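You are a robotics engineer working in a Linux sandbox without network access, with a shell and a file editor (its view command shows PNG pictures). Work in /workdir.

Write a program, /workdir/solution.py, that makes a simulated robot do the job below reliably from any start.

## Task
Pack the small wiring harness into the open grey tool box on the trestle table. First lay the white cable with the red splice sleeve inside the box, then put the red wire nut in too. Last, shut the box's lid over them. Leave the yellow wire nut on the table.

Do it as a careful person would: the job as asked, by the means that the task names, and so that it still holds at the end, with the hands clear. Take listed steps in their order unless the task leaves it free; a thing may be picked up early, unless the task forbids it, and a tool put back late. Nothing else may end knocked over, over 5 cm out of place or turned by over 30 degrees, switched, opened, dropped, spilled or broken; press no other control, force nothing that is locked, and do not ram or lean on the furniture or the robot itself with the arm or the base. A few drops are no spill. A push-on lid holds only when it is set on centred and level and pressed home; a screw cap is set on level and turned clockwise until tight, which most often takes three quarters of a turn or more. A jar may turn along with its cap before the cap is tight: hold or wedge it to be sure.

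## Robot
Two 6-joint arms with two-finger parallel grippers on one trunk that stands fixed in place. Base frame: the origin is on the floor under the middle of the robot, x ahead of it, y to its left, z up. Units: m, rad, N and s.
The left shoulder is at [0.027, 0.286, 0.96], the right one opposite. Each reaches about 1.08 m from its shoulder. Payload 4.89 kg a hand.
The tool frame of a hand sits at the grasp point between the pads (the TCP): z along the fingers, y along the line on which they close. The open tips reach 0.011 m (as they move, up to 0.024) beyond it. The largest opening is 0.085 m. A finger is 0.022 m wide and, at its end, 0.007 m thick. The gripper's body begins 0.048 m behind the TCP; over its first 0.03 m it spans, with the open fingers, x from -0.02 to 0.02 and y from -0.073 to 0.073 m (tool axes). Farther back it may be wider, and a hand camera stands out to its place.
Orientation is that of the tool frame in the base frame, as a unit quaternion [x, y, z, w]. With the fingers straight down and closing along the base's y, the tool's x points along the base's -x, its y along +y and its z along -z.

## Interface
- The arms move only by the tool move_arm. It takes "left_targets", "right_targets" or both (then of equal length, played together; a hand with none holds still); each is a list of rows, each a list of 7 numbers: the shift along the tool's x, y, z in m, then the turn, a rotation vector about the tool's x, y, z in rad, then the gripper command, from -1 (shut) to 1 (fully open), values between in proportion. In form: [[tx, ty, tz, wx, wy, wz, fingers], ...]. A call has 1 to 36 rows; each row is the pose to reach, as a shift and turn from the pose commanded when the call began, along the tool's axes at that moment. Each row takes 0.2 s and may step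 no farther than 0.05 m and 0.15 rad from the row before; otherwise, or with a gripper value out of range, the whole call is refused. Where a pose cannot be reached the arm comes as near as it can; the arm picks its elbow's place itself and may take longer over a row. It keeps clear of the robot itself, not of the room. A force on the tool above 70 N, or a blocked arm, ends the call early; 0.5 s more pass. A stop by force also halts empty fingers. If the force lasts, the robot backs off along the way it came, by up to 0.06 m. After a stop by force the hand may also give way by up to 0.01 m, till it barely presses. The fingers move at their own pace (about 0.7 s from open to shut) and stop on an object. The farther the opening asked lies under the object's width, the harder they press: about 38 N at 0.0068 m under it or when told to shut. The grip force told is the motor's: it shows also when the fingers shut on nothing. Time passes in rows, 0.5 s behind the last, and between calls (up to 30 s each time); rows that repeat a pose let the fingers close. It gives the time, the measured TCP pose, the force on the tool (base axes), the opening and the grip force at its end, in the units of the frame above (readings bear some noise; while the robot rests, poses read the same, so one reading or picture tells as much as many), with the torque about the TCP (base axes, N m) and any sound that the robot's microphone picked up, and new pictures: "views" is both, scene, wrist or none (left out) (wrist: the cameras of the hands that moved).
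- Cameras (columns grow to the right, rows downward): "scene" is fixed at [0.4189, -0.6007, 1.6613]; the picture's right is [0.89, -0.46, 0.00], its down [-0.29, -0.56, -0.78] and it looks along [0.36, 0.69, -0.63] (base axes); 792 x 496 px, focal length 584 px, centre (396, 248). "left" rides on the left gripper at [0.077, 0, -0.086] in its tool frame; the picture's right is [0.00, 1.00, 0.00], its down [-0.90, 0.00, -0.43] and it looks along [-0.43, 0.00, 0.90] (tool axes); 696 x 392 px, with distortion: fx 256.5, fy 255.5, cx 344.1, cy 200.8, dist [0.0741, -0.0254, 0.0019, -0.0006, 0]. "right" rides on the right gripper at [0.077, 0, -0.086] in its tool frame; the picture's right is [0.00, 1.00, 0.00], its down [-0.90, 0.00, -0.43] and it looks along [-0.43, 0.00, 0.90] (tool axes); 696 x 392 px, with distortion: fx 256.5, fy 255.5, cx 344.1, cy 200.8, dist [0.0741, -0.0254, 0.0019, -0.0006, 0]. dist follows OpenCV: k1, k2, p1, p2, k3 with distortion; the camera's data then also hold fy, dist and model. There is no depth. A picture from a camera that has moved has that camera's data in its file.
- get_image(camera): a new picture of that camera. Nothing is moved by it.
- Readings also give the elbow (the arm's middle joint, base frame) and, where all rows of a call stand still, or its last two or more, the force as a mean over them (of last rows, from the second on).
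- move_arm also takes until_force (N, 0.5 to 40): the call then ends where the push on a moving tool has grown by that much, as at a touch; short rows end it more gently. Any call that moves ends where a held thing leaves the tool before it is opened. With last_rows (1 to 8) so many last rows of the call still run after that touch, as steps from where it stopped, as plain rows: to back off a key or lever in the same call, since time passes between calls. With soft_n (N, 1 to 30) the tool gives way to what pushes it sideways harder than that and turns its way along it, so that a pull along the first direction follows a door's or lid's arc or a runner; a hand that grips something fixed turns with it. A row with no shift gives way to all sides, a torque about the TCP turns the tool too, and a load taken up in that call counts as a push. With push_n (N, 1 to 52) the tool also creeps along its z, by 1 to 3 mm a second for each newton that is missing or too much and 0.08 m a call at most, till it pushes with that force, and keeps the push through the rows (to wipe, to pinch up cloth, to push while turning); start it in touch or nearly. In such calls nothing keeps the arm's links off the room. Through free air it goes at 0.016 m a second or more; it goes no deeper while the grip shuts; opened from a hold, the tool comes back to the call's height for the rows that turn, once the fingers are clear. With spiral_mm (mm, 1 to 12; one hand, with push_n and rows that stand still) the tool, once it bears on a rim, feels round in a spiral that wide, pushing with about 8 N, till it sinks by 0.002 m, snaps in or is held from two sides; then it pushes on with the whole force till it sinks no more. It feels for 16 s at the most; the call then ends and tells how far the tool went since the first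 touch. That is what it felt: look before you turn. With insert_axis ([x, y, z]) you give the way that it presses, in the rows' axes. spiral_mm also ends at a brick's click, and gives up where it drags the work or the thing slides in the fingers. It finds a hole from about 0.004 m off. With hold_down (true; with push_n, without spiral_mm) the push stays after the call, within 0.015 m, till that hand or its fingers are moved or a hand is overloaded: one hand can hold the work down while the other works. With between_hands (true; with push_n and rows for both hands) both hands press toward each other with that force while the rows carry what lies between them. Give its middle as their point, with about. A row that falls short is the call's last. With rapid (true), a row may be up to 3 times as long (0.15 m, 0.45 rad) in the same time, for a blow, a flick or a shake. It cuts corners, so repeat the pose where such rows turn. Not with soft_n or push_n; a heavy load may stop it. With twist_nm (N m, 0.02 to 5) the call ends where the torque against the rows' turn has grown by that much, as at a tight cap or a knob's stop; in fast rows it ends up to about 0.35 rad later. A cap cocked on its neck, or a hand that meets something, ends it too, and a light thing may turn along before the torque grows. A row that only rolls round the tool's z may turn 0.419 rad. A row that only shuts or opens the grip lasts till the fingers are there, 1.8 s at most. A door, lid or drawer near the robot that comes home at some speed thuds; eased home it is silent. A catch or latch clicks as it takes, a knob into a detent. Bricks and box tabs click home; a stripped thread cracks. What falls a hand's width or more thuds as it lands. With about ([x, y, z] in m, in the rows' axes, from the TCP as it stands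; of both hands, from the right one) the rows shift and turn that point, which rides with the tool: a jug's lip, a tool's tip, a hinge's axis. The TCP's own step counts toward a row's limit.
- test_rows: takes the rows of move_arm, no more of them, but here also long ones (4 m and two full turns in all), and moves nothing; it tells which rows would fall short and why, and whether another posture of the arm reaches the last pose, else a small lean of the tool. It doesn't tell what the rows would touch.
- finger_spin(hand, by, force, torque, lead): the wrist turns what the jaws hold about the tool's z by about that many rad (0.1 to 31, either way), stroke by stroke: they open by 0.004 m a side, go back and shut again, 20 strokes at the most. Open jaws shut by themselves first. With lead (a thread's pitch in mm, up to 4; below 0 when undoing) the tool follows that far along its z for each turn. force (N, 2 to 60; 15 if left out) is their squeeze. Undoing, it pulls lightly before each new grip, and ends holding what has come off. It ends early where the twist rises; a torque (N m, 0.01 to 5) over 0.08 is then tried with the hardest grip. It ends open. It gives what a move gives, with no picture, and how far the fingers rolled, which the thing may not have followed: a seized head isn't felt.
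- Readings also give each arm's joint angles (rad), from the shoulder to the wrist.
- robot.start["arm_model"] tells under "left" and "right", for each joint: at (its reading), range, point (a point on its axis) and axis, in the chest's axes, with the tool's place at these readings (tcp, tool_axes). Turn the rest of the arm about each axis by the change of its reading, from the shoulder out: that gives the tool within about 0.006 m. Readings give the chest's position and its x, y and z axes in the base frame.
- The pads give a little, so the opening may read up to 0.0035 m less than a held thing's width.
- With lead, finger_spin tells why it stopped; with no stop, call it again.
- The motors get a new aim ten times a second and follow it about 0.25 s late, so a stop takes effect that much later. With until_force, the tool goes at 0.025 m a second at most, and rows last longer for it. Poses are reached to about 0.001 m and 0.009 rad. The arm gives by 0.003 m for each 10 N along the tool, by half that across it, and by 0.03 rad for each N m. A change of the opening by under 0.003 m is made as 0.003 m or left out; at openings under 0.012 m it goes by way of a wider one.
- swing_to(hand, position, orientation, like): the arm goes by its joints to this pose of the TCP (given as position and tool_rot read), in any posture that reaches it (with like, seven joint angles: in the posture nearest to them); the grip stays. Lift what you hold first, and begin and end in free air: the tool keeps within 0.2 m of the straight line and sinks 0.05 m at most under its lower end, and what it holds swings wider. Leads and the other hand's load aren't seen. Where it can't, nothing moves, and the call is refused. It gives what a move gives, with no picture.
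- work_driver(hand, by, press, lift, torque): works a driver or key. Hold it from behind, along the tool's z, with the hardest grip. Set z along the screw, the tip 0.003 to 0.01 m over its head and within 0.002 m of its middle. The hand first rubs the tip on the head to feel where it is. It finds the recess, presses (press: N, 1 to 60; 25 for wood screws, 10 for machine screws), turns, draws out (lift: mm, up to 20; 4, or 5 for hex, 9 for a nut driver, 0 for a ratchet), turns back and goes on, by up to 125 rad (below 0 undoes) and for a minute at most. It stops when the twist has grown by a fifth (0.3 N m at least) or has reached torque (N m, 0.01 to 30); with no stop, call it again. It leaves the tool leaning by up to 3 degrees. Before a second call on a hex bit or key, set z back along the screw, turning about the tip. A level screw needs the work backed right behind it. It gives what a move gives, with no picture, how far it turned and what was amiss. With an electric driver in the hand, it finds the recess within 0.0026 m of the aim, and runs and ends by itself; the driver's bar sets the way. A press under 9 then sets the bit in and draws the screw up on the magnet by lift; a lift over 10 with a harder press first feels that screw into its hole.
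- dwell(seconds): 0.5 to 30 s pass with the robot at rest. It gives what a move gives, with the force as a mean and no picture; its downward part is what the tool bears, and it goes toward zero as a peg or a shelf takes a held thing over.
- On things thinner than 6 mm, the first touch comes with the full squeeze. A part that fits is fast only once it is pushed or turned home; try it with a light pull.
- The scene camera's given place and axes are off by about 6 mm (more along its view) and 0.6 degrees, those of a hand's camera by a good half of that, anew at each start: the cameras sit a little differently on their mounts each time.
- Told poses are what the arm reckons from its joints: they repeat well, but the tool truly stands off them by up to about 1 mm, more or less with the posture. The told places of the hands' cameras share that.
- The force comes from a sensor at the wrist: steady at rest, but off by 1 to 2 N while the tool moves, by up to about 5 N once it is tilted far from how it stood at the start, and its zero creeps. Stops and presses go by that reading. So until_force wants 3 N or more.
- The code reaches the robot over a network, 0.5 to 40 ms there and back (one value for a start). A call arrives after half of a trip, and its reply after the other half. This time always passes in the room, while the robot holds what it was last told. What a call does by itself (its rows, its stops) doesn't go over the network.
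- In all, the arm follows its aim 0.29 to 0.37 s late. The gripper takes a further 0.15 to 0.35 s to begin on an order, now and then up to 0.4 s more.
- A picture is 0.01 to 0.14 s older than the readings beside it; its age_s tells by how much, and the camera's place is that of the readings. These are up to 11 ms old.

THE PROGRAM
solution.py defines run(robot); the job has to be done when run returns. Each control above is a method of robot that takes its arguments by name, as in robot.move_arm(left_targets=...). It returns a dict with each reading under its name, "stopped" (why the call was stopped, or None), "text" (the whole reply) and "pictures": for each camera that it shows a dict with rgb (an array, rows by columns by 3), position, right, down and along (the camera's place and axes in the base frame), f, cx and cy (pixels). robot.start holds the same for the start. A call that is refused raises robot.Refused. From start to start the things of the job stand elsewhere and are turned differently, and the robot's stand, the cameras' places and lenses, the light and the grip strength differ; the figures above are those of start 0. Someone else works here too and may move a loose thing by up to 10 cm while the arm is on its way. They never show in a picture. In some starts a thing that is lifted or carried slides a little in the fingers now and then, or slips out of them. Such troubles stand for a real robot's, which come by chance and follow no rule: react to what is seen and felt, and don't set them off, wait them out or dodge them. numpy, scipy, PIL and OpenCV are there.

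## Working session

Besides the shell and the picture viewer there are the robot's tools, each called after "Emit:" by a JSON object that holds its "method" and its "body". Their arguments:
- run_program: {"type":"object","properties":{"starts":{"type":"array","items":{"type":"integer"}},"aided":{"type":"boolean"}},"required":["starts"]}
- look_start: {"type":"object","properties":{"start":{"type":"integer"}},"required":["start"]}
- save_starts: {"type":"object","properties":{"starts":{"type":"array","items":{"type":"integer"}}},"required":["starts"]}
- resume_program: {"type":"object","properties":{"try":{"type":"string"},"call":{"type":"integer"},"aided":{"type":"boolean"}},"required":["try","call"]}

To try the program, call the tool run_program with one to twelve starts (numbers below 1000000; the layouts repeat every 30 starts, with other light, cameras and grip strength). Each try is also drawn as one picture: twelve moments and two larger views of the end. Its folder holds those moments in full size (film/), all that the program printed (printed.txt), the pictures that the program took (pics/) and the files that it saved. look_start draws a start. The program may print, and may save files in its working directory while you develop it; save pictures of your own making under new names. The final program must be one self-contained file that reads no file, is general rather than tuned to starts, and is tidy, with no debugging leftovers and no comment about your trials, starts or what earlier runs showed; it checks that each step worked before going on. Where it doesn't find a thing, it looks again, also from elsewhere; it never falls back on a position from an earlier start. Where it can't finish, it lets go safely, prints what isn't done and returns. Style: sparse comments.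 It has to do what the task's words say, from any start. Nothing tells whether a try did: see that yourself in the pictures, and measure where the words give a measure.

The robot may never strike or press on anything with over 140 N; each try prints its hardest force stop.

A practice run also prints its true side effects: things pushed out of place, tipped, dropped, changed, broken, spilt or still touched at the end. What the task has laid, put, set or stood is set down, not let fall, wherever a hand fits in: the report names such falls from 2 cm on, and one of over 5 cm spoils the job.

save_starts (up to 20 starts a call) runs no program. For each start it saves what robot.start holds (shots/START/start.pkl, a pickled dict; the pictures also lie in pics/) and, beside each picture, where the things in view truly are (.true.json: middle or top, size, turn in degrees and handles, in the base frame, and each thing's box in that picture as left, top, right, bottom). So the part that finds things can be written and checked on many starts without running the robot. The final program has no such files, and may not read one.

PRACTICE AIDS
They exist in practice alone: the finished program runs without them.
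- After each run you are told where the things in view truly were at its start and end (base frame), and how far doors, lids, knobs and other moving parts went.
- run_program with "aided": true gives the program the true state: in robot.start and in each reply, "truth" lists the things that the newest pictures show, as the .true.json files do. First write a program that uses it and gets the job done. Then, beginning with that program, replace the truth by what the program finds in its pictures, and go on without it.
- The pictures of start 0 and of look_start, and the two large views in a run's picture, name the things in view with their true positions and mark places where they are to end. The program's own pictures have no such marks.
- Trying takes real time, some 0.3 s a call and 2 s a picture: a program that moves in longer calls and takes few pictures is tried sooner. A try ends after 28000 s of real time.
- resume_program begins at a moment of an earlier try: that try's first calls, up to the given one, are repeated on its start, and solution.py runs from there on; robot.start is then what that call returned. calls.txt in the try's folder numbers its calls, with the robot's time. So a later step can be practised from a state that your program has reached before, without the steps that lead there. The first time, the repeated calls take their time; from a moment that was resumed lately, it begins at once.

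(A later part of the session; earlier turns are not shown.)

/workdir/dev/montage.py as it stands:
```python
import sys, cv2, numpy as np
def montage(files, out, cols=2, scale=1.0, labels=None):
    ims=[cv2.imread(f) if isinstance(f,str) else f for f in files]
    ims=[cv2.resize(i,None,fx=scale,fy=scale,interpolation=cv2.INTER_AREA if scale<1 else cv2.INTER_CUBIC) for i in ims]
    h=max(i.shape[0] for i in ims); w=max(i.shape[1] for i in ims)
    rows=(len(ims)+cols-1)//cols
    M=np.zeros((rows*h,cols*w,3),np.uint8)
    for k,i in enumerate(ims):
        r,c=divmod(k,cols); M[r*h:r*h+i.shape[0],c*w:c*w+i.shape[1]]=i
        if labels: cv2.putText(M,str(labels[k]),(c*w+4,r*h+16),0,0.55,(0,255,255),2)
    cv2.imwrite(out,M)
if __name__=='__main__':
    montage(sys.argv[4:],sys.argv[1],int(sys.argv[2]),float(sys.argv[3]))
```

```bash
cd /workdir; mkdir -p src; cat > src/a_head.py <<'E'
"""Pack the sleeved cable and the red wire nut into the tool box, then shut its lid."""
import itertools

import cv2
import numpy as np
from scipy import ndimage, optimize
from scipy.spatial.transform import Rotation

UP = np.array([0.0, 0.0, 1.0])
TABLE = 0.775
CLUTTER = 0.15  # height allowed for things on the table that have not been measured
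FULL_GAP = 0.085
CAMERA = np.array([0.077, 0.0, -0.086])
CAMERA_PITCH = np.arcsin(0.43)


class Failed(Exception):
    pass


def unit(v):
    v = np.asarray(v, float)
    return v / np.maximum(np.linalg.norm(v, axis=-1, keepdims=True), 1e-12)


def dot(a, b):
    return (a * b).sum(-1)


def heading(angle):
    angle = np.asarray(angle, float)
    return np.stack([np.cos(angle), np.sin(angle), np.zeros_like(angle)], -1)


def frame(z, x):
    z, x = np.broadcast_arrays(unit(z), x)
    x = unit(x - z * dot(x, z)[..., None])
    return np.stack([x, np.cross(z, x), z], -1)


def turn(vector):
    return Rotation.from_rotvec(vector).as_matrix()


def grid(*axes):
    return [a.ravel() for a in np.meshgrid(*axes, indexing="ij")]


def slab(points, low, high):
    """Signed distance to an axis-aligned block."""
    d = np.maximum(np.asarray(low) - points, points - np.asarray(high))
    return np.linalg.norm(np.maximum(d, 0), axis=-1) + np.minimum(d.max(-1), 0)


E
cat > src/b_box.py <<'E'
class Box:
    """The tool box: x along its length, y toward the hinge, z up from the table."""

    LENGTH, WIDTH, HEIGHT, FLOOR = 0.2, 0.104, 0.123, 0.006
    HINGE = np.array([0.0, 0.106, 0.124])
    LID_REACH, LID_DEPTH, OPEN = 0.21, 0.0555, np.radians(105)

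    def __init__(self, x, y, yaw, lid=OPEN):
        self.pose = np.array([x, y, yaw])
        self.origin = np.array([x, y, TABLE])
        self.axes = turn([0, 0, yaw])
        self.lid = lid

    def world(self, points):
        return self.origin + np.asarray(points, float) @ self.axes.T

    def local(self, points):
        return (np.asarray(points, float) - self.origin) @ self.axes

    @staticmethod
    def lid_axes(angle):
        """Columns: along the hinge, out from the hinge, out of the lid's top."""
        c, s = np.cos(angle), np.sin(angle)
        return np.array([[1, 0, 0], [0, -c, s], [0, s, c]])

    def on_lid(self, points, angle):
        return self.world(self.HINGE + np.asarray(points, float) @ self.lid_axes(angle).T)

    def holds(self, point):
        x, y, z = self.local(point)
        return abs(x) < self.LENGTH and abs(y) < self.WIDTH and z < self.HEIGHT

    def body_distance(self, points):
        p = self.local(points)
        outer = slab(p, [-self.LENGTH, -self.WIDTH - 0.008, -1], [self.LENGTH, self.WIDTH + 0.004, self.HEIGHT])
        inner = slab(p, [0.006 - self.LENGTH, 0.006 - self.WIDTH, -1], [self.LENGTH - 0.006, self.WIDTH - 0.006, 1])
        return np.maximum(outer, -inner)

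    def lid_distance(self, points, angle):
        p = (self.local(points) - self.HINGE) @ self.lid_axes(angle)
        shell = slab(p, [-0.203, -0.003, -0.003], [0.203, self.LID_REACH + 0.003, self.LID_DEPTH])
        latches = slab(p, [-0.15, self.LID_REACH, -0.014], [0.15, self.LID_REACH + 0.01, 0.02])
        handle = slab(p, [-0.085, 0.09, 0], [0.085, 0.125, 0.088])
        return np.minimum(shell, np.minimum(latches, handle))

    def distance(self, points):
        return np.minimum(self.body_distance(points), self.lid_distance(points, self.lid))


E
cat > src/d_arm.py <<'E'
def tip_reach(gap):
    """How far the finger tips stand beyond the TCP."""
    return 0.011 + 0.013 * np.sqrt(max(0.0, 1 - (gap / FULL_GAP) ** 2))


def hand_balls(gap):
    """Balls (x, y, z, radius) in the tool frame that cover the hand; the fingers come first."""
    tip, half = tip_reach(gap), gap / 2
    balls = []
    for s in (-1, 1):
        for x in (-0.007, 0.007):
            balls += [(x, s * (half + 0.0035), tip - 0.0045, 0.0045), (x, s * (half + 0.0035), tip - 0.013, 0.0045),
                      (x * 0.7, s * (half + 0.007), tip - 0.024, 0.007), (x * 0.7, s * (half + 0.008), tip - 0.036, 0.008)]
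        balls += [(0, s * (half + 0.012), tip - 0.048, 0.015)]
    for s in (-1, 1):
        balls += [(0, s * (0.033 + 0.5 * half), tip - 0.066, 0.017), (0, s * (0.046 + 0.2 * half), -0.064, 0.02),
                  (0, s * (0.5 * half + 0.008), tip - 0.07, 0.021), (0, s * 0.038, -0.085, 0.022)]
    balls += [(0, 0, -0.098, 0.04), (0, 0, -0.125, 0.044), (0.082, 0, -0.097, 0.033), (0.055, 0, -0.125, 0.025)]
    balls += [(0, 0, z, 0.046) for z in (-0.16, -0.195, -0.23, -0.262)]
    return np.array(balls)


FINGER_BALLS = 18


class Arm:
    """One arm: its kinematics, and its moves along paths of poses."""

    def __init__(self, robot, name, sounds):
        self.robot, self.name, self.sounds = robot, name, sounds
        model, chest = robot.start["arm_model"][name], np.array(robot.start["chest position"])
        points, axes = np.array(model["point"]) + chest, np.array(model["axis"])
        self.side = 1.0 if name == "left" else -1.0
        self.base = np.array([points[0, 0], points[0, 1], points[1, 2]])
        self.upper = np.linalg.norm(np.cross(points[3] - points[1], axes[1]))
        self.fore = np.linalg.norm(np.cross(points[4] - points[3], axes[1]))
        self.offset = abs((points[5] - points[0]) @ axes[1])
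        self.link = abs((points[6] - points[5]) @ axes[5])
        self.length = abs((model["tcp"] + chest - points[5]) @ axes[6])
        self.limits = np.delete(np.array(model["range"]), 2, 0)
        self.opening = FULL_GAP
        self.read(robot.start)

    def read(self, reply):
        self.p = np.array(reply[self.name + "_position"])
        self.R = Rotation.from_quat(reply[self.name + "_tool_rot"]).as_matrix()
        self.force = np.array(reply[self.name + "_wrist_force"])
        self.gap = reply[self.name + "_finger_gap"]
        self.sounds += [line for line in reply["text"].splitlines() if line.startswith("heard")]

    def wrist(self, p, z):
        """The wrist's centre, the arm's bearing, the elbow's axis and the fifth joint's axis."""
        centre = p - self.length * z
        d = centre - self.base
        aside = np.arcsin(np.minimum(self.offset / np.hypot(d[..., 0], d[..., 1]), 1))
        bearing = np.arctan2(d[..., 1], d[..., 0]) + self.side * aside
        across = heading(bearing + np.pi / 2)
        return centre, bearing, across, unit(np.cross(z, across))

    def solve(self, p, R):
        """Joint angles for poses, and the places of the elbow, the forearm's end and the wrist."""
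        z, y = R[..., 2], R[..., 1]
        centre, bearing, across, fifth = self.wrist(p, z)
        ahead, knee = heading(bearing), centre - self.link * fifth
        r, h = dot(knee - self.base, ahead), knee[..., 2] - self.base[2]
        cosine = (r * r + h * h - self.upper ** 2 - self.fore ** 2) / (2 * self.upper * self.fore)
        bend = np.arccos(np.clip(cosine, -1, 1))
        lift = np.arctan2(r, h) - np.arctan2(self.fore * np.sin(bend), self.upper + self.fore * np.cos(bend))
        pitch = (np.arctan2(fifth[..., 2], dot(fifth, ahead)) + lift + bend + 1.4) % (2 * np.pi) - 1.4
        swing = np.arccos(np.clip(-self.side * dot(z, across), -1, 1))
        zero = np.cross(fifth, z)
        roll = self.side * np.arctan2(-dot(np.cross(zero, y), z), dot(zero, y))
        joints = np.stack([-self.side * bearing, lift, bend, pitch, swing, roll], -1)
        elbow = self.base + self.upper * (np.sin(lift)[..., None] * ahead + np.cos(lift)[..., None] * UP)
        return joints, (elbow, knee + self.side * self.offset * across, knee, centre)

    def reaches(self, p, R):
        joints = self.solve(p, R)[0]
        inside = (joints > self.limits[:, 0] + 0.06) & (joints < self.limits[:, 1] - 0.06)
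        return inside.all(-1) & (joints[..., 2] > 0.25) & (np.sin(joints[..., 4]) > 0.35)

    def balls(self, p, R, hand):
        """Centres and radii of balls that cover the hand, the wrist and the forearm."""
        elbow, end, knee, centre = self.solve(p, R)[1]
        links = [(elbow, end, np.linspace(0, 1, 10), 0.05), (end, knee, (-0.15, 0.3, 0.7, 1.15), 0.05),
                 (knee, centre, (-0.2, 0.5), 0.05)]
        centres = [a + t * (b - a) for a, b, shares, _ in links for t in shares]
        radii = [radius for _, _, shares, radius in links for _ in shares]
        held = p[..., None, :] + hand[:, :3] @ np.swapaxes(R, -1, -2)
        return np.concatenate([held, np.stack(centres, -2)], -2), np.r_[hand[:, 3], radii]

    def between(self, start, end, shares):
        """Poses on a straight line; the last joint turns evenly, so it never passes its stop."""
        (p0, R0), (p1, R1), t = start, end, np.asarray(shares)[:, None]
        p, z = p0 + t * (p1 - p0), unit(R0[:, 2] + t * (R1[:, 2] - R0[:, 2]))
        roll0, roll1 = self.solve(p0, R0)[0][5], self.solve(p1, R1)[0][5]
        roll = self.side * (roll0 + t * (roll1 - roll0))
        zero = np.cross(self.wrist(p, z)[3], z)
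        y = zero * np.cos(roll) - np.cross(z, zero) * np.sin(roll)
        return p, np.stack([np.cross(y, z), y, z], -1)

    def trace(self, poses, step, ease=False):
        """Poses along a path, at most `step` metres and three times as many radians apart."""
        places, turns = [], []
        for start, end in zip(poses, poses[1:]):
            R = self.between(start, end, np.linspace(0, 1, 9))[1]
            angle = 8 * Rotation.from_matrix(np.swapaxes(R[:-1], 1, 2) @ R[1:]).magnitude().max()
            count = int(max(np.linalg.norm(end[0] - start[0]), angle / 3) / step) + 1
            steps = np.r_[0.2, 0.6, np.ones(count - 1), 0.6, 0.2] if ease and count > 1 else np.ones(count)
            p, R = self.between(start, end, np.cumsum(steps) / steps.sum())
            places.append(p)
            turns.append(R)
        return np.concatenate(places), np.concatenate(turns)

    def send(self, rows, **options):
        fingers = 2 * self.opening / FULL_GAP - 1
        rows = [[*map(float, row), float(fingers)] for row in rows]
        reply = self.robot.move_arm(**{self.name + "_targets": rows}, views="none", **options)
        self.read(reply)
        return reply["stopped"]

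    def move(self, *poses, step=0.04, ease=True, **options):
        """Follow the poses from where the hand is; returns why it stopped short, if it did."""
        places, turns = self.trace([(self.p, self.R), *poses], step, ease)
        for part in np.array_split(np.arange(len(places)), (len(places) + 35) // 36):
            shifts = (places[part] - self.p) @ self.R
            rolls = Rotation.from_matrix(self.R.T @ turns[part]).as_rotvec()
            stopped = self.send(np.hstack([shifts, rolls]), **options)
            if stopped:
                return stopped
        return None

    def shift(self, vector, **options):
        return self.move((self.p + vector, self.R), **options)

    def grip(self, opening):
        self.opening = opening
        return self.send(np.zeros((5, 6)))


E
cat > src/e_plan.py <<'E'
class Planner:
    """Knows what stands where, and finds poses and paths that keep clear of it."""

    def __init__(self):
        self.box = None
        self.random = np.random.default_rng(0)

    def clearance(self, arm, p, R, hand, floor=CLUTTER):
        """Least distance from the arm to the box and to a level above the table; -1 out of reach."""
        centres, radii = arm.balls(p, R, hand)
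        room = centres[..., 2] - TABLE - floor
        if self.box:
            over = (np.abs(self.box.local(centres)[..., :2]) < [Box.LENGTH, Box.WIDTH]).all(-1)
            room = np.minimum(np.where(over, 1, room), self.box.distance(centres))
        return np.where(arm.reaches(p, R), (room - radii).min(-1), -1)

    def route(self, arm, goal, hand, floor=CLUTTER, margin=0.02):
        """The shortest clear path to a pose that is found by way of up to two other poses."""
        start = (arm.p, arm.R)
        ends = [float(self.clearance(arm, *pose, hand, floor)) for pose in (start, goal)]

        def clear(poses):
            p, R = arm.trace(poses, 0.012)
            near = [room + 0.2 * np.linalg.norm(p - pose[0], axis=1) - 0.003 for room, pose in zip(ends, (start, goal))]
            return (self.clearance(arm, p, R, hand, floor) > np.clip(np.minimum(*near), -0.5, margin)).all()

        def length(poses):
            places = np.array([pose[0] for pose in poses])
            return np.linalg.norm(np.diff(places, axis=0) * [1, 1, 2], axis=1).sum()

        if clear([start, goal]):
            return [goal]
        for count, spread in ((1, 0.08), (2, 0.1), (2, 0.2), (3, 0.25)):
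            paths = []
            for _ in range(250):
                p, R = arm.between(start, goal, np.sort(np.clip(self.random.uniform(-0.3, 1.3, count), 0, 1)))
                offsets = self.random.normal(0, spread, (count, 3)) * [1, 1, 0.6]
                offsets[:, 2] = np.abs(offsets[:, 2])
                paths.append([start, *zip(p + offsets, R), goal])
            for path in sorted(paths, key=length):
                p, R = (np.array(part) for part in zip(*path[1:-1]))
                if (self.clearance(arm, p, R, hand, floor) > margin).all() and clear(path):
                    return path[1:]
        return None

    def viewpoints(self, arm, target, hand):
        """Poses from which the hand's camera looks down on a target, the best first."""
        height, slant, bearing, roll, raised = grid(
            (0.31, 0.35, 0.41), np.radians([0, 10, 20, 30, 42]), np.radians(np.arange(0, 360, 45)),
            np.radians(np.arange(0, 360, 20)), np.radians([4, 16]))
        eye = np.array([target[0], target[1], TABLE]) + height[:, None] * (UP + np.tan(slant)[:, None] * heading(bearing))
        R = frame(target - eye, heading(roll)) @ turn(np.outer(CAMERA_PITCH - raised, [0, 1, 0]))
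        p = eye - R @ CAMERA
        fit = np.ones(len(p), bool)
        for shift in ([0.04, 0, 0], [-0.04, 0, 0], [0, 0.04, 0], [0, -0.04, 0]):
            keep = np.flatnonzero(fit)
            fit[keep] = self.clearance(arm, p[keep] + shift, R[keep], hand) > 0.02
        if self.box:
            sight = eye[:, None] + np.linspace(0, 0.9, 30)[:, None] * (target - eye)[:, None]
            fit &= self.box.distance(sight).min(1) > 0.004
        effort = np.abs(arm.solve(p, R)[0][:, 5] - arm.solve(arm.p, arm.R)[0][5])
        cost = 2 * slant + 4 * height + 0.06 * effort + 0.5 * np.arccos(-R[:, 2, 2])
        return [(p[i], R[i]) for i in np.argsort(cost) if fit[i]]


E
cat > dev/collect.py <<'E'
import pickle, time
def run(robot):
    T={}
    for t in robot.start['truth']: T.setdefault(t['name'],t)
    snd=[]
    L,Rt=Arm(robot,'left',snd),Arm(robot,'right',snd)
    P=Planner()
    data={'truth':T,'pics':[('start',c,p) for c,p in robot.start['pictures'].items()]}
    def snap(tag,c):
        r=robot.get_image(camera=c); data['pics'].append((tag,c,r['pictures'][c])); 
        tt=[t for t in r.get('truth',[])]; data.setdefault('truths',[]).append(tt)
        return r
    for arm,y in ((L,0.22),(Rt,-0.17)):
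        R=frame([-0.1,0,-1],[-1,0,0]); p=np.array([0.64,y,1.24])
        print(arm.reaches(p,R), arm.move((p,R))); snap('survey',arm.name)
    snap('survey','scene')
    b=T['tool box']; P.box=Box(b['centre'][0],b['centre'][1],np.radians(b['yaw']))
    print(Rt.move((np.array([0.35,-0.4,1.25]),frame(-UP,[-1,0,0]))))
    hand=hand_balls(FULL_GAP)
    for name in ('sleeved cable splice','wire nut'):
        t0=time.process_time()
        tg=np.array(T[name]['centre']); V=P.viewpoints(L,tg,hand)
        for v in V[:10]:
            path=P.route(L,v,hand)
            if path: break
        print(name,len(V),len(path),v[0].round(3),v[1][:,2].round(2),L.solve(*v)[0].round(2),time.process_time()-t0)
        print(L.move(*path),(L.p-v[0]).round(4)); snap(name,'left')
        for s in ([0.04, 0, 0], [0, 0.04, 0], [-0.04, 0, 0], [0, -0.04, 0]):
            L.move((v[0]+s,v[1])); r=snap(name,'left')
    print(r['text'][:200], list(r.keys())[:6])
    pickle.dump(data,open('data.pkl','wb'))
E
cat src/a_head.py src/b_box.py src/d_arm.py src/e_plan.py dev/collect.py > solution.py
cat > dev/fake.py <<'E'
import pickle,json,numpy as np
from scipy.spatial.transform import Rotation as Ro
class Fake:
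    class Refused(Exception): pass
    def __init__(s,i):
        s.start=pickle.load(open(f'shots/{i}/start.pkl','rb')); s.start['truth']=json.load(open(f'shots/{i}/pics/000_scene.true.json'))['things']
        s.state={k:v for k,v in s.start.items()}; s.calls=0; s.rows=0
    def move_arm(s,left_targets=None,right_targets=None,**k):
        s.calls+=1
        for n,T in (('left',left_targets),('right',right_targets)):
            if T is None: continue
            T=np.array(T); s.rows+=len(T); assert len(T)<=36
            Z=np.vstack([np.zeros(7),T]); assert np.linalg.norm(np.diff(Z[:,:3],axis=0),axis=1).max()<=0.05
            r=Ro.from_rotvec(Z[:,3:6]); assert (r[:-1].inv()*r[1:]).magnitude().max()<=0.15
            R=Ro.from_quat(s.state[n+'_tool_rot']); s.state[n+'_position']=list(s.state[n+'_position']+R.apply(T[-1,:3])); s.state[n+'_tool_rot']=list((R*r[-1]).as_quat())
            s.state[n+'_finger_gap']=(T[-1,6]+1)/2*0.085
        return dict(s.state)
    def get_image(s,camera): return dict(s.state)
E
python3 - <<'E'
import sys; sys.path.insert(0,'dev'); sys.path.insert(0,'.')
from fake import Fake
import solution
for i in (0,1,2,11,20,26):
    print('--',i); solution.run(Fake(i))
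E
rm -f data.pkl
```

```text
-- 0
True None
True None
None
sleeved cable splice 3619 1 [0.449 0.097 0.988] [-0.15  0.06 -0.99] [0.42 0.14 1.79 1.77 1.56 0.07] 0.426009077
None [0. 0. 0.]
wire nut 2152 2 [0.729 0.294 0.988] [-0.15 -0.06 -0.99] [-0.03  0.55  1.23  1.62  1.52  0.31] 0.426196598
None [0. 0. 0.]
t: 0.0
left_position: [0.4351, 0.1891, 1.2423]
left_tool_rot: [0.0, 1.0, 0.0, 0.0]
left_wrist_force: [0.0, 0.0, 0.0]
left_wrist_torque: [0.0, 0.0, 0.0]
left_finger_gap: 0.0853
left_grip_force: 0.2
lef ['stopped', 'text', 't', 'left_position', 'left_tool_rot', 'left_wrist_force']
-- 1
True None
True None
None
sleeved cable splice 3264 1 [0.723 0.411 0.988] [-0.15 -0.06 -0.99] [-0.2   0.51  1.29  1.64  1.55  0.15] 0.39689374600000016
None [0. 0. 0.]
wire nut 802 1 [0.924 0.333 0.988] [ 0.15 -0.06 -0.99] [-0.07  0.88  0.73  1.77  1.5   2.72] 0.2125799530000001
None [0. 0. 0.]
t: 0.0
left_position: [0.4075, 0.2424, 1.2827]
left_tool_rot: [0.0, 1.0, 0.0, 0.0]
left_wrist_force: [0.0, 0.0, 0.0]
left_wrist_torque: [0.0, 0.0, 0.0]
left_finger_gap: 0.0852
left_grip_force: 0.1
lef ['stopped', 'text', 't', 'left_position', 'left_tool_rot', 'left_wrist_force']
-- 2
True None
True None
None
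sleeved cable splice 2820 1 [0.772 0.304 0.988] [-0.16  0.   -0.99] [-0.02  0.66  1.04  1.54  1.57 -0.02] 0.35844068500000015
None [0. 0. 0.]
wire nut 580 1 [0.962 0.402 0.981] [ 0.3  -0.11 -0.95] [-0.17  0.9   0.78  1.97  1.41  2.28] 0.19007312700000023
None [0. 0. 0.]
t: 0.0
left_position: [0.3658, 0.1298, 1.2804]
left_tool_rot: [0.0, 1.0, 0.001, 0.0]
left_wrist_force: [0.0, 0.0, 0.0]
left_wrist_torque: [0.0, 0.0, 0.0]
left_finger_gap: 0.0853
left_grip_force: 0.2
l ['stopped', 'text', 't', 'left_position', 'left_tool_rot', 'left_wrist_force']
-- 11
True None
True None
None
sleeved cable splice 2826 1 [0.758 0.166 0.988] [-0.16  0.   -0.99] [0.16 0.72 0.95 1.5  1.54 0.16] 0.36008603699999986
None [0. 0. 0.]
wire nut 539 1 [0.906 0.207 0.98 ] [ 0.15 -0.29 -0.95] [0.01 0.86 0.82 1.85 1.28 1.76] 0.19947247300000015
None [0. 0. 0.]
t: 0.0
left_position: [0.3708, 0.1178, 1.3118]
left_tool_rot: [-0.001, 1.0, 0.0, 0.0]
left_wrist_force: [0.0, 0.0, 0.0]
left_wrist_torque: [0.0, 0.0, 0.0]
left_finger_gap: 0.0852
left_grip_force: 0.1
 ['stopped', 'text', 't', 'left_position', 'left_tool_rot', 'left_wrist_force']
-- 20
True None
True None
None
sleeved cable splice 3476 1 [ 0.479 -0.037  0.988] [-0.15  0.06 -0.99] [0.6  0.4  1.45 1.69 1.53 0.24] 0.40073255900000015
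None [0. 0. 0.]
wire nut 3674 1 [0.588 0.332 0.988] [-0.15 -0.06 -0.99] [-0.11  0.21  1.71  1.76  1.53  0.24] 0.40135835799999997
None [0. 0. 0.]
t: 0.0
left_position: [0.4805, 0.2882, 1.2473]
left_tool_rot: [0.0, 1.0, 0.0, 0.0]
left_wrist_force: [0.0, 0.0, 0.0]
left_wrist_torque: [0.0, 0.0, 0.0]
left_finger_gap: 0.0852
left_grip_force: 0.0
lef ['stopped', 'text', 't', 'left_position', 'left_tool_rot', 'left_wrist_force']
-- 26
True None
True None
None
sleeved cable splice 2761 1 [0.796 0.217 0.988] [-0.16  0.   -0.99] [0.09 0.78 0.83 1.45 1.56 0.09] 0.3445861049999994
None [0. 0. 0.]
wire nut 430 1 [0.918 0.132 0.981] [ 0.3  -0.11 -0.95] [0.16 0.9  0.79 2.01 1.51 2.59] 0.18620750300000033
None [0. 0. 0.]
t: 0.0
left_position: [0.3761, 0.0987, 1.301]
left_tool_rot: [-0.002, 1.0, 0.0, 0.0]
left_wrist_force: [0.0, 0.0, 0.0]
left_wrist_torque: [0.0, 0.0, 0.0]
left_finger_gap: 0.0853
left_grip_force: 0.1
l ['stopped', 'text', 't', 'left_position', 'left_tool_rot', 'left_wrist_force']
```

```bash
cd /workdir; python3 - <<'E'
s=open('dev/collect.py').read()
s=s.replace("    print(r['text'][:200], list(r.keys())[:6])\n","    L.move(*P.route(L,(np.array([0.35,0.4,1.3]),frame(-UP,[-1,0,0])),hand))\n")
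s=s.replace("print(name,len(V),len(path),v[0].round(3),v[1][:,2].round(2),L.solve(*v)[0].round(2),time.process_time()-t0)","pass")
s=s.replace("print(arm.reaches(p,R), arm.move((p,R)));","arm.move((p,R));").replace("print(Rt.move((np.array([0.35,-0.4,1.25]),frame(-UP,[-1,0,0]))))","Rt.move((np.array([0.35,-0.4,1.25]),frame(-UP,[-1,0,0])))")
open('dev/collect.py','w').write(s)
E
cat src/a_head.py src/b_box.py src/d_arm.py src/e_plan.py dev/collect.py > solution.py
```

```text
(no output)
```

Emit:
{"method": "run_program", "body": {"starts": [60,62,63,67,69,71,73,76,80,85,87,89], "aided": true}}

```text
start 60: the program ran to its end; ended at 34 s after 27 calls; force stops 0; side effects: none; picture: runs/006_start60/film.png
truly, at the start (base frame, m): sleeved cable splice middle [0.391, 0.118, 0.78], turned 92.0 degrees; tool box middle [0.889, -0.047, 0.836], turned 4.0 degrees; wire nut middle [0.671, 0.273, 0.788], turned 99.0 degrees; tool box lid middle [0.876, 0.127, 0.992], turned to 105.0 degrees (shut 0.0, open 105.0)
truly, at the end (base frame, m): sleeved cable splice middle [0.391, 0.118, 0.78], turned 92.0 degrees; tool box middle [0.889, -0.047, 0.836], turned 4.0 degrees; wire nut middle [0.671, 0.273, 0.788], turned 99.0 degrees; tool box lid middle [0.876, 0.127, 0.992], turned to 105.0 degrees (shut 0.0, open 105.0)
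truly, parts that move: tool box lid turns from 0 (shut) to 105 (open) degrees: 105 at the start, 105 to 105 on the way, 105 at the end; screw gun chuck turns from 0 (shut) to 360 (open) degrees: -0 at the start, -0 to -0 on the way, -0 at the end; second cleat screw slides from 0 (shut) to 10 (open) mm: 0 at the start, 0 to 0 on the way, 0 at the end; first cleat screw slides from 0 (shut) to 10 (open) mm: 0 at the start, 0 to 0 on the way, 0 at the end; screw gun direction switch slides from 0 (shut) to 8 (open) mm: 0 at the start, 0 to 0 on the way, 0 at the end; third cleat screw slides from 0 (shut) to 16 (open) mm: -0 at the start, -0 to -0 on the way, -0 at the end; pack five release button turns from 0 (shut) to 12 (open) degrees: -0 at the start, -0 to -0 on the way, -0 at the end; screw gun trigger slides from 0 (shut) to 8 (open) mm: -0 at the start, -0 to -0 on the way, -0 at the end
None [-0.0005  0.      0.0002]
None [-0.0013  0.0011 -0.    ]

start 62: the program ran to its end; ended at 36 s after 27 calls; force stops 0; side effects: none; picture: runs/006_start62/film.png
truly, at the start (base frame, m): sleeved cable splice middle [0.71, 0.304, 0.78], turned -104.0 degrees; tool box middle [0.733, -0.158, 0.836], turned 84.0 degrees; wire nut middle [1.045, 0.362, 0.788], turned 39.0 degrees; tool box lid middle [0.559, -0.139, 0.992], turned to 105.0 degrees (shut 0.0, open 105.0)
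truly, at the end (base frame, m): sleeved cable splice middle [0.71, 0.304, 0.78], turned -104.0 degrees; tool box middle [0.733, -0.158, 0.836], turned 84.0 degrees; wire nut middle [1.045, 0.362, 0.788], turned 39.0 degrees; tool box lid middle [0.559, -0.139, 0.992], turned to 105.0 degrees (shut 0.0, open 105.0)
truly, parts that move: tool box lid turns from 0 (shut) to 105 (open) degrees: 105 at the start, 105 to 105 on the way, 105 at the end; screw gun chuck turns from 0 (shut) to 360 (open) degrees: -0 at the start, -0 to -0 on the way, -0 at the end; screw gun direction switch slides from 0 (shut) to 8 (open) mm: 0 at the start, 0 to 0 on the way, 0 at the end; screw gun trigger slides from 0 (shut) to 8 (open) mm: -0 at the start, -0 to -0 on the way, -0 at the end; second cleat screw slides from 0 (shut) to 10 (open) mm: 0 at the start, 0 to 0 on the way, 0 at the end; third cleat screw slides from 0 (shut) to 16 (open) mm: -0 at the start, -0 to -0 on the way, -0 at the end; first cleat screw slides from 0 (shut) to 10 (open) mm: 0 at the start, 0 to 0 on the way, 0 at the end
None [ 0.0006 -0.0013 -0.    ]
None [-0.0005  0.0003 -0.0015]

start 63: the program ran to its end; ended at 34 s after 27 calls; force stops 0; side effects: none; picture: runs/006_start63/film.png
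truly, at the start (base frame, m): sleeved cable splice middle [0.758, 0.26, 0.78], turned 152.0 degrees; tool box middle [0.74, -0.2, 0.836], turned -90.0 degrees; wire nut middle [0.884, 0.238, 0.788], turned -138.0 degrees; tool box lid middle [0.915, -0.2, 0.992], turned to 105.0 degrees (shut 0.0, open 105.0)
truly, at the end (base frame, m): sleeved cable splice middle [0.758, 0.26, 0.78], turned 152.0 degrees; tool box middle [0.74, -0.2, 0.836], turned -90.0 degrees; wire nut middle [0.884, 0.238, 0.788], turned -138.0 degrees; tool box lid middle [0.915, -0.2, 0.992], turned to 105.0 degrees (shut 0.0, open 105.0)
truly, parts that move: tool box lid turns from 0 (shut) to 105 (open) degrees: 105 at the start, 105 to 105 on the way, 105 at the end; screw gun chuck turns from 0 (shut) to 360 (open) degrees: -0 at the start, -0 to -0 on the way, -0 at the end; first cleat screw slides from 0 (shut) to 10 (open) mm: 0 at the start, 0 to 0 on the way, 0 at the end; second cleat screw slides from 0 (shut) to 10 (open) mm: 0 at the start, 0 to 0 on the way, 0 at the end; third cleat screw slides from 0 (shut) to 16 (open) mm: -0 at the start, -0 to -0 on the way, -0 at the end; screw gun direction switch slides from 0 (shut) to 8 (open) mm: 0 at the start, 0 to 0 on the way, 0 at the end; screw gun trigger slides from 0 (shut) to 8 (open) mm: -0 at the start, -0 to -0 on the way, -0 at the end
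None [ 0.0005 -0.001   0.0008]
None [0.0006 0.     0.0001]

start 67: the program ran to its end; ended at 38 s after 27 calls; force stops 0; side effects: none; picture: runs/006_start67/film.png
truly, at the start (base frame, m): sleeved cable splice middle [0.686, 0.339, 0.78], turned 125.0 degrees; tool box middle [0.69, -0.15, 0.836], turned -90.0 degrees; wire nut middle [0.977, 0.232, 0.788], turned 70.0 degrees; tool box lid middle [0.865, -0.15, 0.992], turned to 105.0 degrees (shut 0.0, open 105.0)
truly, at the end (base frame, m): sleeved cable splice middle [0.686, 0.339, 0.78], turned 125.0 degrees; tool box middle [0.69, -0.15, 0.836], turned -90.0 degrees; wire nut middle [0.977, 0.232, 0.788], turned 70.0 degrees; tool box lid middle [0.865, -0.15, 0.992], turned to 105.0 degrees (shut 0.0, open 105.0)
truly, parts that move: tool box lid turns from 0 (shut) to 105 (open) degrees: 105 at the start, 105 to 105 on the way, 105 at the end; screw gun chuck turns from 0 (shut) to 360 (open) degrees: -0 at the start, -0 to -0 on the way, -0 at the end; screw gun direction switch slides from 0 (shut) to 8 (open) mm: 0 at the start, 0 to 0 on the way, 0 at the end; first cleat screw slides from 0 (shut) to 10 (open) mm: 0 at the start, 0 to 0 on the way, 0 at the end; third cleat screw slides from 0 (shut) to 16 (open) mm: -0 at the start, -0 to -0 on the way, -0 at the end; second cleat screw slides from 0 (shut) to 10 (open) mm: 0 at the start, 0 to 0 on the way, 0 at the end; screw gun trigger slides from 0 (shut) to 8 (open) mm: -0 at the start, -0 to -0 on the way, -0 at the end
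None [0.0012 0.0006 0.0003]
None [-0.     -0.0004 -0.0004]

start 69: the program ran to its end; ended at 32 s after 27 calls; force stops 0; side effects: none; picture: runs/006_start69/film.png
truly, at the start (base frame, m): sleeved cable splice middle [0.724, 0.197, 0.78], turned -93.0 degrees; tool box middle [0.708, -0.14, 0.836], turned 91.0 degrees; wire nut middle [0.835, 0.197, 0.788], turned 173.0 degrees; tool box lid middle [0.533, -0.145, 0.992], turned to 105.0 degrees (shut 0.0, open 105.0)
truly, at the end (base frame, m): sleeved cable splice middle [0.724, 0.197, 0.78], turned -93.0 degrees; tool box middle [0.708, -0.14, 0.836], turned 91.0 degrees; wire nut middle [0.835, 0.197, 0.788], turned 173.0 degrees; tool box lid middle [0.533, -0.145, 0.992], turned to 105.0 degrees (shut 0.0, open 105.0)
truly, parts that move: tool box lid turns from 0 (shut) to 105 (open) degrees: 105 at the start, 105 to 105 on the way, 105 at the end; screw gun chuck turns from 0 (shut) to 360 (open) degrees: -0 at the start, -0 to -0 on the way, -0 at the end; screw gun direction switch slides from 0 (shut) to 8 (open) mm: 0 at the start, 0 to 0 on the way, 0 at the end; screw gun trigger slides from 0 (shut) to 8 (open) mm: -0 at the start, -0 to -0 on the way, -0 at the end; pack five release button turns from 0 (shut) to 12 (open) degrees: -0 at the start, -0 to -0 on the way, -0 at the end; third cleat screw slides from 0 (shut) to 16 (open) mm: -0 at the start, -0 to -0 on the way, -0 at the end; second cleat screw slides from 0 (shut) to 10 (open) mm: 0 at the start, 0 to 0 on the way, 0 at the end; first cleat screw slides from 0 (shut) to 10 (open) mm: 0 at the start, 0 to 0 on the way, 0 at the end
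None [ 0.0007 -0.0003  0.0009]
None [ 0.0009 -0.0001 -0.    ]

start 71: the program ran to its end; ended at 34 s after 27 calls; force stops 0; side effects: none; picture: runs/006_start71/film.png
truly, at the start (base frame, m): sleeved cable splice middle [0.696, 0.166, 0.78], turned -104.0 degrees; tool box middle [0.69, -0.15, 0.836], turned -90.0 degrees; wire nut middle [0.942, 0.12, 0.788], turned 63.0 degrees; tool box lid middle [0.865, -0.15, 0.992], turned to 105.0 degrees (shut 0.0, open 105.0)
truly, at the end (base frame, m): sleeved cable splice middle [0.696, 0.166, 0.78], turned -104.0 degrees; tool box middle [0.69, -0.15, 0.836], turned -90.0 degrees; wire nut middle [0.942, 0.12, 0.788], turned 63.0 degrees; tool box lid middle [0.865, -0.15, 0.992], turned to 105.0 degrees (shut 0.0, open 105.0)
truly, parts that move: tool box lid turns from 0 (shut) to 105 (open) degrees: 105 at the start, 105 to 105 on the way, 105 at the end; screw gun chuck turns from 0 (shut) to 360 (open) degrees: -0 at the start, -0 to -0 on the way, -0 at the end; screw gun direction switch slides from 0 (shut) to 8 (open) mm: 0 at the start, 0 to 0 on the way, 0 at the end; screw gun trigger slides from 0 (shut) to 8 (open) mm: -0 at the start, -0 to -0 on the way, -0 at the end; pack five release button turns from 0 (shut) to 12 (open) degrees: -0 at the start, -0 to -0 on the way, -0 at the end; third cleat screw slides from 0 (shut) to 16 (open) mm: -0 at the start, -0 to -0 on the way, -0 at the end; second cleat screw slides from 0 (shut) to 10 (open) mm: 0 at the start, 0 to 0 on the way, 0 at the end; first cleat screw slides from 0 (shut) to 10 (open) mm: 0 at the start, 0 to 0 on the way, 0 at the end
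None [-0.0016  0.0001 -0.0011]
None [ 0.0006 -0.0008  0.0006]

start 73: the program ran to its end; ended at 35 s after 27 calls; force stops 0; side effects: none; picture: runs/006_start73/film.png
truly, at the start (base frame, m): sleeved cable splice middle [0.735, 0.283, 0.78], turned -110.0 degrees; tool box middle [0.706, -0.188, 0.836], turned 86.0 degrees; wire nut middle [0.879, 0.079, 0.788], turned 116.0 degrees; tool box lid middle [0.532, -0.176, 0.992], turned to 105.0 degrees (shut 0.0, open 105.0)
truly, at the end (base frame, m): sleeved cable splice middle [0.735, 0.283, 0.78], turned -110.0 degrees; tool box middle [0.706, -0.188, 0.836], turned 86.0 degrees; wire nut middle [0.879, 0.079, 0.788], turned 116.0 degrees; tool box lid middle [0.532, -0.176, 0.992], turned to 105.0 degrees (shut 0.0, open 105.0)
truly, parts that move: tool box lid turns from 0 (shut) to 105 (open) degrees: 105 at the start, 105 to 105 on the way, 105 at the end; screw gun chuck turns from 0 (shut) to 360 (open) degrees: -0 at the start, -0 to -0 on the way, -0 at the end; screw gun direction switch slides from 0 (shut) to 8 (open) mm: 0 at the start, 0 to 0 on the way, 0 at the end; screw gun trigger slides from 0 (shut) to 8 (open) mm: -0 at the start, -0 to -0 on the way, -0 at the end; first cleat screw slides from 0 (shut) to 10 (open) mm: 0 at the start, 0 to 0 on the way, 0 at the end; second cleat screw slides from 0 (shut) to 10 (open) mm: 0 at the start, 0 to 0 on the way, 0 at the end; third cleat screw slides from 0 (shut) to 16 (open) mm: -0 at the start, -0 to -0 on the way, -0 at the end; pack five release button turns from 0 (shut) to 12 (open) degrees: -0 at the start, -0 to -0 on the way, -0 at the end
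None [-0.0004 -0.0001  0.0004]
None [ 0.0001 -0.0009 -0.0003]

start 76: the program ran to its end; ended at 37 s after 27 calls; force stops 0; side effects: none; picture: runs/006_start76/film.png
truly, at the start (base frame, m): sleeved cable splice middle [0.679, 0.226, 0.78], turned 143.0 degrees; tool box middle [0.69, -0.1, 0.836], turned -90.0 degrees; wire nut middle [0.952, 0.205, 0.788], turned -23.0 degrees; tool box lid middle [0.865, -0.1, 0.992], turned to 105.0 degrees (shut 0.0, open 105.0)
truly, at the end (base frame, m): sleeved cable splice middle [0.679, 0.226, 0.78], turned 143.0 degrees; tool box middle [0.69, -0.1, 0.836], turned -90.0 degrees; wire nut middle [0.952, 0.205, 0.788], turned -23.0 degrees; tool box lid middle [0.865, -0.1, 0.992], turned to 105.0 degrees (shut 0.0, open 105.0)
truly, parts that move: tool box lid turns from 0 (shut) to 105 (open) degrees: 105 at the start, 105 to 105 on the way, 105 at the end; screw gun chuck turns from 0 (shut) to 360 (open) degrees: -0 at the start, -0 to -0 on the way, -0 at the end; screw gun direction switch slides from 0 (shut) to 8 (open) mm: 0 at the start, 0 to 0 on the way, 0 at the end; screw gun trigger slides from 0 (shut) to 8 (open) mm: -0 at the start, -0 to -0 on the way, -0 at the end; pack five release button turns from 0 (shut) to 12 (open) degrees: -0 at the start, -0 to -0 on the way, -0 at the end; third cleat screw slides from 0 (shut) to 16 (open) mm: -0 at the start, -0 to -0 on the way, -0 at the end; second cleat screw slides from 0 (shut) to 10 (open) mm: 0 at the start, 0 to 0 on the way, 0 at the end; first cleat screw slides from 0 (shut) to 10 (open) mm: 0 at the start, 0 to 0 on the way, 0 at the end
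None [-0.0004 -0.0008  0.0002]
None [-0.0008  0.0002  0.0002]

start 80: the program ran to its end; ended at 33 s after 27 calls; force stops 0; side effects: none; picture: runs/006_start80/film.png
truly, at the start (base frame, m): sleeved cable splice middle [0.421, -0.016, 0.78], turned 77.0 degrees; tool box middle [0.892, 0.022, 0.836], turned -170.0 degrees; wire nut middle [0.53, 0.311, 0.788], turned 137.0 degrees; tool box lid middle [0.922, -0.15, 0.992], turned to 105.0 degrees (shut 0.0, open 105.0)
truly, at the end (base frame, m): sleeved cable splice middle [0.421, -0.016, 0.78], turned 77.0 degrees; tool box middle [0.892, 0.022, 0.836], turned -170.0 degrees; wire nut middle [0.53, 0.311, 0.788], turned 137.0 degrees; tool box lid middle [0.922, -0.15, 0.992], turned to 105.0 degrees (shut 0.0, open 105.0)
truly, parts that move: tool box lid turns from 0 (shut) to 105 (open) degrees: 105 at the start, 105 to 105 on the way, 105 at the end; screw gun chuck turns from 0 (shut) to 360 (open) degrees: -0 at the start, -0 to -0 on the way, -0 at the end; screw gun direction switch slides from 0 (shut) to 8 (open) mm: 0 at the start, 0 to 0 on the way, 0 at the end; second cleat screw slides from 0 (shut) to 10 (open) mm: 0 at the start, 0 to 0 on the way, 0 at the end; first cleat screw slides from 0 (shut) to 10 (open) mm: 0 at the start, 0 to 0 on the way, 0 at the end; third cleat screw slides from 0 (shut) to 16 (open) mm: -0 at the start, -0 to -0 on the way, -0 at the end; screw gun trigger slides from 0 (shut) to 8 (open) mm: -0 at the start, -0 to -0 on the way, -0 at the end; pack five release button turns from 0 (shut) to 12 (open) degrees: -0 at the start, -0 to -0 on the way, -0 at the end
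None [-0.0009 -0.001   0.0002]
None [-0.0005  0.0004  0.0012]

start 85: the program ran to its end; ended at 35 s after 27 calls; force stops 0; side effects: none; picture: runs/006_start85/film.png
truly, at the start (base frame, m): sleeved cable splice middle [0.763, 0.423, 0.78], turned -27.0 degrees; tool box middle [0.747, -0.077, 0.836], turned 92.0 degrees; wire nut middle [1.035, 0.341, 0.788], turned 99.0 degrees; tool box lid middle [0.572, -0.084, 0.992], turned to 105.0 degrees (shut 0.0, open 105.0)
truly, at the end (base frame, m): sleeved cable splice middle [0.763, 0.423, 0.78], turned -27.0 degrees; tool box middle [0.747, -0.077, 0.836], turned 92.0 degrees; wire nut middle [1.035, 0.341, 0.788], turned 99.0 degrees; tool box lid middle [0.572, -0.084, 0.992], turned to 105.0 degrees (shut 0.0, open 105.0)
truly, parts that move: tool box lid turns from 0 (shut) to 105 (open) degrees: 105 at the start, 105 to 105 on the way, 105 at the end; screw gun chuck turns from 0 (shut) to 360 (open) degrees: -0 at the start, -0 to -0 on the way, -0 at the end; first cleat screw slides from 0 (shut) to 10 (open) mm: 0 at the start, 0 to 0 on the way, 0 at the end; second cleat screw slides from 0 (shut) to 10 (open) mm: 0 at the start, 0 to 0 on the way, 0 at the end; third cleat screw slides from 0 (shut) to 16 (open) mm: -0 at the start, -0 to -0 on the way, -0 at the end; screw gun direction switch slides from 0 (shut) to 8 (open) mm: 0 at the start, 0 to 0 on the way, 0 at the end; screw gun trigger slides from 0 (shut) to 8 (open) mm: -0 at the start, -0 to -0 on the way, -0 at the end
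None [0.0009 0.0004 0.0007]
None [ 0.0011  0.0006 -0.0004]

start 87: the program ran to its end; ended at 36 s after 27 calls; force stops 0; side effects: none; picture: runs/006_start87/film.png
truly, at the start (base frame, m): sleeved cable splice middle [0.692, 0.15, 0.78], turned -117.0 degrees; tool box middle [0.692, -0.284, 0.836], turned 88.0 degrees; wire nut middle [0.97, 0.379, 0.788], turned 41.0 degrees; tool box lid middle [0.517, -0.278, 0.992], turned to 105.0 degrees (shut 0.0, open 105.0)
truly, at the end (base frame, m): sleeved cable splice middle [0.692, 0.15, 0.78], turned -117.0 degrees; tool box middle [0.692, -0.284, 0.836], turned 88.0 degrees; wire nut middle [0.97, 0.379, 0.788], turned 41.0 degrees; tool box lid middle [0.517, -0.278, 0.992], turned to 105.0 degrees (shut 0.0, open 105.0)
truly, parts that move: tool box lid turns from 0 (shut) to 105 (open) degrees: 105 at the start, 105 to 105 on the way, 105 at the end; screw gun chuck turns from 0 (shut) to 360 (open) degrees: -0 at the start, -0 to -0 on the way, -0 at the end; screw gun direction switch slides from 0 (shut) to 8 (open) mm: 0 at the start, 0 to 0 on the way, 0 at the end; screw gun trigger slides from 0 (shut) to 8 (open) mm: -0 at the start, -0 to -0 on the way, -0 at the end; pack five release button turns from 0 (shut) to 12 (open) degrees: -0 at the start, -0 to -0 on the way, -0 at the end; first cleat screw slides from 0 (shut) to 10 (open) mm: 0 at the start, 0 to 0 on the way, 0 at the end; second cleat screw slides from 0 (shut) to 10 (open) mm: 0 at the start, 0 to 0 on the way, 0 at the end; third cleat screw slides from 0 (shut) to 16 (open) mm: -0 at the start, -0 to -0 on the way, -0 at the end
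None [ 0.0007 -0.0003  0.0007]
None [-0.0022  0.0011 -0.0003]

start 89: the program ran to its end; ended at 36 s after 27 calls; force stops 0; side effects: none; picture: runs/006_start89/film.png
truly, at the start (base frame, m): sleeved cable splice middle [0.723, 0.443, 0.78], turned -21.0 degrees; tool box middle [0.691, -0.065, 0.836], turned -92.0 degrees; wire nut middle [0.957, 0.193, 0.788], turned -78.0 degrees; tool box lid middle [0.866, -0.071, 0.992], turned to 105.0 degrees (shut 0.0, open 105.0)
truly, at the end (base frame, m): sleeved cable splice middle [0.723, 0.443, 0.78], turned -21.0 degrees; tool box middle [0.691, -0.065, 0.836], turned -92.0 degrees; wire nut middle [0.957, 0.193, 0.788], turned -78.0 degrees; tool box lid middle [0.866, -0.071, 0.992], turned to 105.0 degrees (shut 0.0, open 105.0)
truly, parts that move: tool box lid turns from 0 (shut) to 105 (open) degrees: 105 at the start, 105 to 105 on the way, 105 at the end; screw gun chuck turns from 0 (shut) to 360 (open) degrees: -0 at the start, -0 to -0 on the way, -0 at the end; second cleat screw slides from 0 (shut) to 10 (open) mm: 0 at the start, 0 to 0 on the way, 0 at the end; third cleat screw slides from 0 (shut) to 16 (open) mm: -0 at the start, -0 to -0 on the way, -0 at the end; first cleat screw slides from 0 (shut) to 10 (open) mm: 0 at the start, 0 to 0 on the way, 0 at the end; screw gun trigger slides from 0 (shut) to 8 (open) mm: -0 at the start, -0 to -0 on the way, -0 at the end; pack five release button turns from 0 (shut) to 12 (open) degrees: -0 at the start, -0 to -0 on the way, -0 at the end; screw gun direction switch slides from 0 (shut) to 8 (open) mm: 0 at the start, 0 to 0 on the way, 0 at the end
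None [ 0.0003 -0.0003 -0.0007]
None [ 0.0002 -0.     -0.0011]
```

```bash
cd /workdir; ls runs/006_start60; cat > dev/data.py <<'E'
import pickle,glob,json,numpy as np,cv2,sys
sys.path.insert(0,'/workdir/dev')
from montage import montage
STARTS=[60, 62, 63, 67, 69, 71, 73, 76, 80, 85, 87, 89]
def load(i): return pickle.load(open(glob.glob(f'/workdir/runs/006_start{i}/**/data.pkl',recursive=True)[0],'rb'))
def truth(i):
    T={}
    for t in json.load(open(f'/workdir/shots/{i%30}/pics/000_scene.true.json'))['things']: T.setdefault(t['name'],t)
    return T
def bgr(p): return np.ascontiguousarray(p['rgb'][:,:,::-1])
def lib(*parts):
    g={}
    for f in parts or sorted(glob.glob('/workdir/src/*.py')): exec(compile(open(f).read(),f,'exec'),g)
    return g
E
python3 - <<'E'
import sys; sys.path.insert(0,'dev')
from data import *
ims=[]
for i in STARTS:
    d=load(i); ims.append(bgr([p for t,c,p in d['pics'] if t=='wire nut'][0]))
    print(i,[(c,p['f'],p.get('fy'),p['cx'],p['cy'],p.get('dist'),p['rgb'].shape) for t,c,p in d['pics'][1:3]])
montage(ims,'view/a.png',3,0.92,STARTS)
E
```

```text
calls.txt
data.pkl
film
film.png
pics
printed.txt
solution.py
60 [('right', 256.5, 255.5, 344.1, 200.8, array([ 0.0741, -0.0254,  0.0019, -0.0006,  0.    ]), (392, 696, 3)), ('left', 256.5, 255.5, 344.1, 200.8, array([ 0.0741, -0.0254,  0.0019, -0.0006,  0.    ]), (392, 696, 3))]
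62 [('right', 256.5, 255.5, 344.1, 200.8, array([ 0.0741, -0.0254,  0.0019, -0.0006,  0.    ]), (392, 696, 3)), ('left', 256.5, 255.5, 344.1, 200.8, array([ 0.0741, -0.0254,  0.0019, -0.0006,  0.    ]), (392, 696, 3))]
63 [('right', 256.5, 255.5, 344.1, 200.8, array([ 0.0741, -0.0254,  0.0019, -0.0006,  0.    ]), (392, 696, 3)), ('left', 256.5, 255.5, 344.1, 200.8, array([ 0.0741, -0.0254,  0.0019, -0.0006,  0.    ]), (392, 696, 3))]
67 [('right', 256.5, 255.5, 344.1, 200.8, array([ 0.0741, -0.0254,  0.0019, -0.0006,  0.    ]), (392, 696, 3)), ('left', 256.5, 255.5, 344.1, 200.8, array([ 0.0741, -0.0254,  0.0019, -0.0006,  0.    ]), (392, 696, 3))]
69 [('right', 256.5, 255.5, 344.1, 200.8, array([ 0.0741, -0.0254,  0.0019, -0.0006,  0.    ]), (392, 696, 3)), ('left', 256.5, 255.5, 344.1, 200.8, array([ 0.0741, -0.0254,  0.0019, -0.0006,  0.    ]), (392, 696, 3))]
71 [('right', 256.5, 255.5, 344.1, 200.8, array([ 0.0741, -0.0254,  0.0019, -0.0006,  0.    ]), (392, 696, 3)), ('left', 256.5, 255.5, 344.1, 200.8, array([ 0.0741, -0.0254,  0.0019, -0.0006,  0.    ]), (392, 696, 3))]
73 [('right', 256.5, 255.5, 344.1, 200.8, array([ 0.0741, -0.0254,  0.0019, -0.0006,  0.    ]), (392, 696, 3)), ('left', 256.5, 255.5, 344.1, 200.8, array([ 0.0741, -0.0254,  0.0019, -0.0006,  0.    ]), (392, 696, 3))]
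76 [('right', 256.5, 255.5, 344.1, 200.8, array([ 0.0741, -0.0254,  0.0019, -0.0006,  0.    ]), (392, 696, 3)), ('left', 256.5, 255.5, 344.1, 200.8, array([ 0.0741, -0.0254,  0.0019, -0.0006,  0.    ]), (392, 696, 3))]
80 [('right', 256.5, 255.5, 344.1, 200.8, array([ 0.0741, -0.0254,  0.0019, -0.0006,  0.    ]), (392, 696, 3)), ('left', 256.5, 255.5, 344.1, 200.8, array([ 0.0741, -0.0254,  0.0019, -0.0006,  0.    ]), (392, 696, 3))]
85 [('right', 256.5, 255.5, 344.1, 200.8, array([ 0.0741, -0.0254,  0.0019, -0.0006,  0.    ]), (392, 696, 3)), ('left', 256.5, 255.5, 344.1, 200.8, array([ 0.0741, -0.0254,  0.0019, -0.0006,  0.    ]), (392, 696, 3))]
87 [('right', 256.5, 255.5, 344.1, 200.8, array([ 0.0741, -0.0254,  0.0019, -0.0006,  0.    ]), (392, 696, 3)), ('left', 256.5, 255.5, 344.1, 200.8, array([ 0.0741, -0.0254,  0.0019, -0.0006,  0.    ]), (392, 696, 3))]
89 [('right', 256.5, 255.5, 344.1, 200.8, array([ 0.0741, -0.0254,  0.0019, -0.0006,  0.    ]), (392, 696, 3)), ('left', 256.5, 255.5, 344.1, 200.8, array([ 0.0741, -0.0254,  0.0019, -0.0006,  0.    ]), (392, 696, 3))]
```

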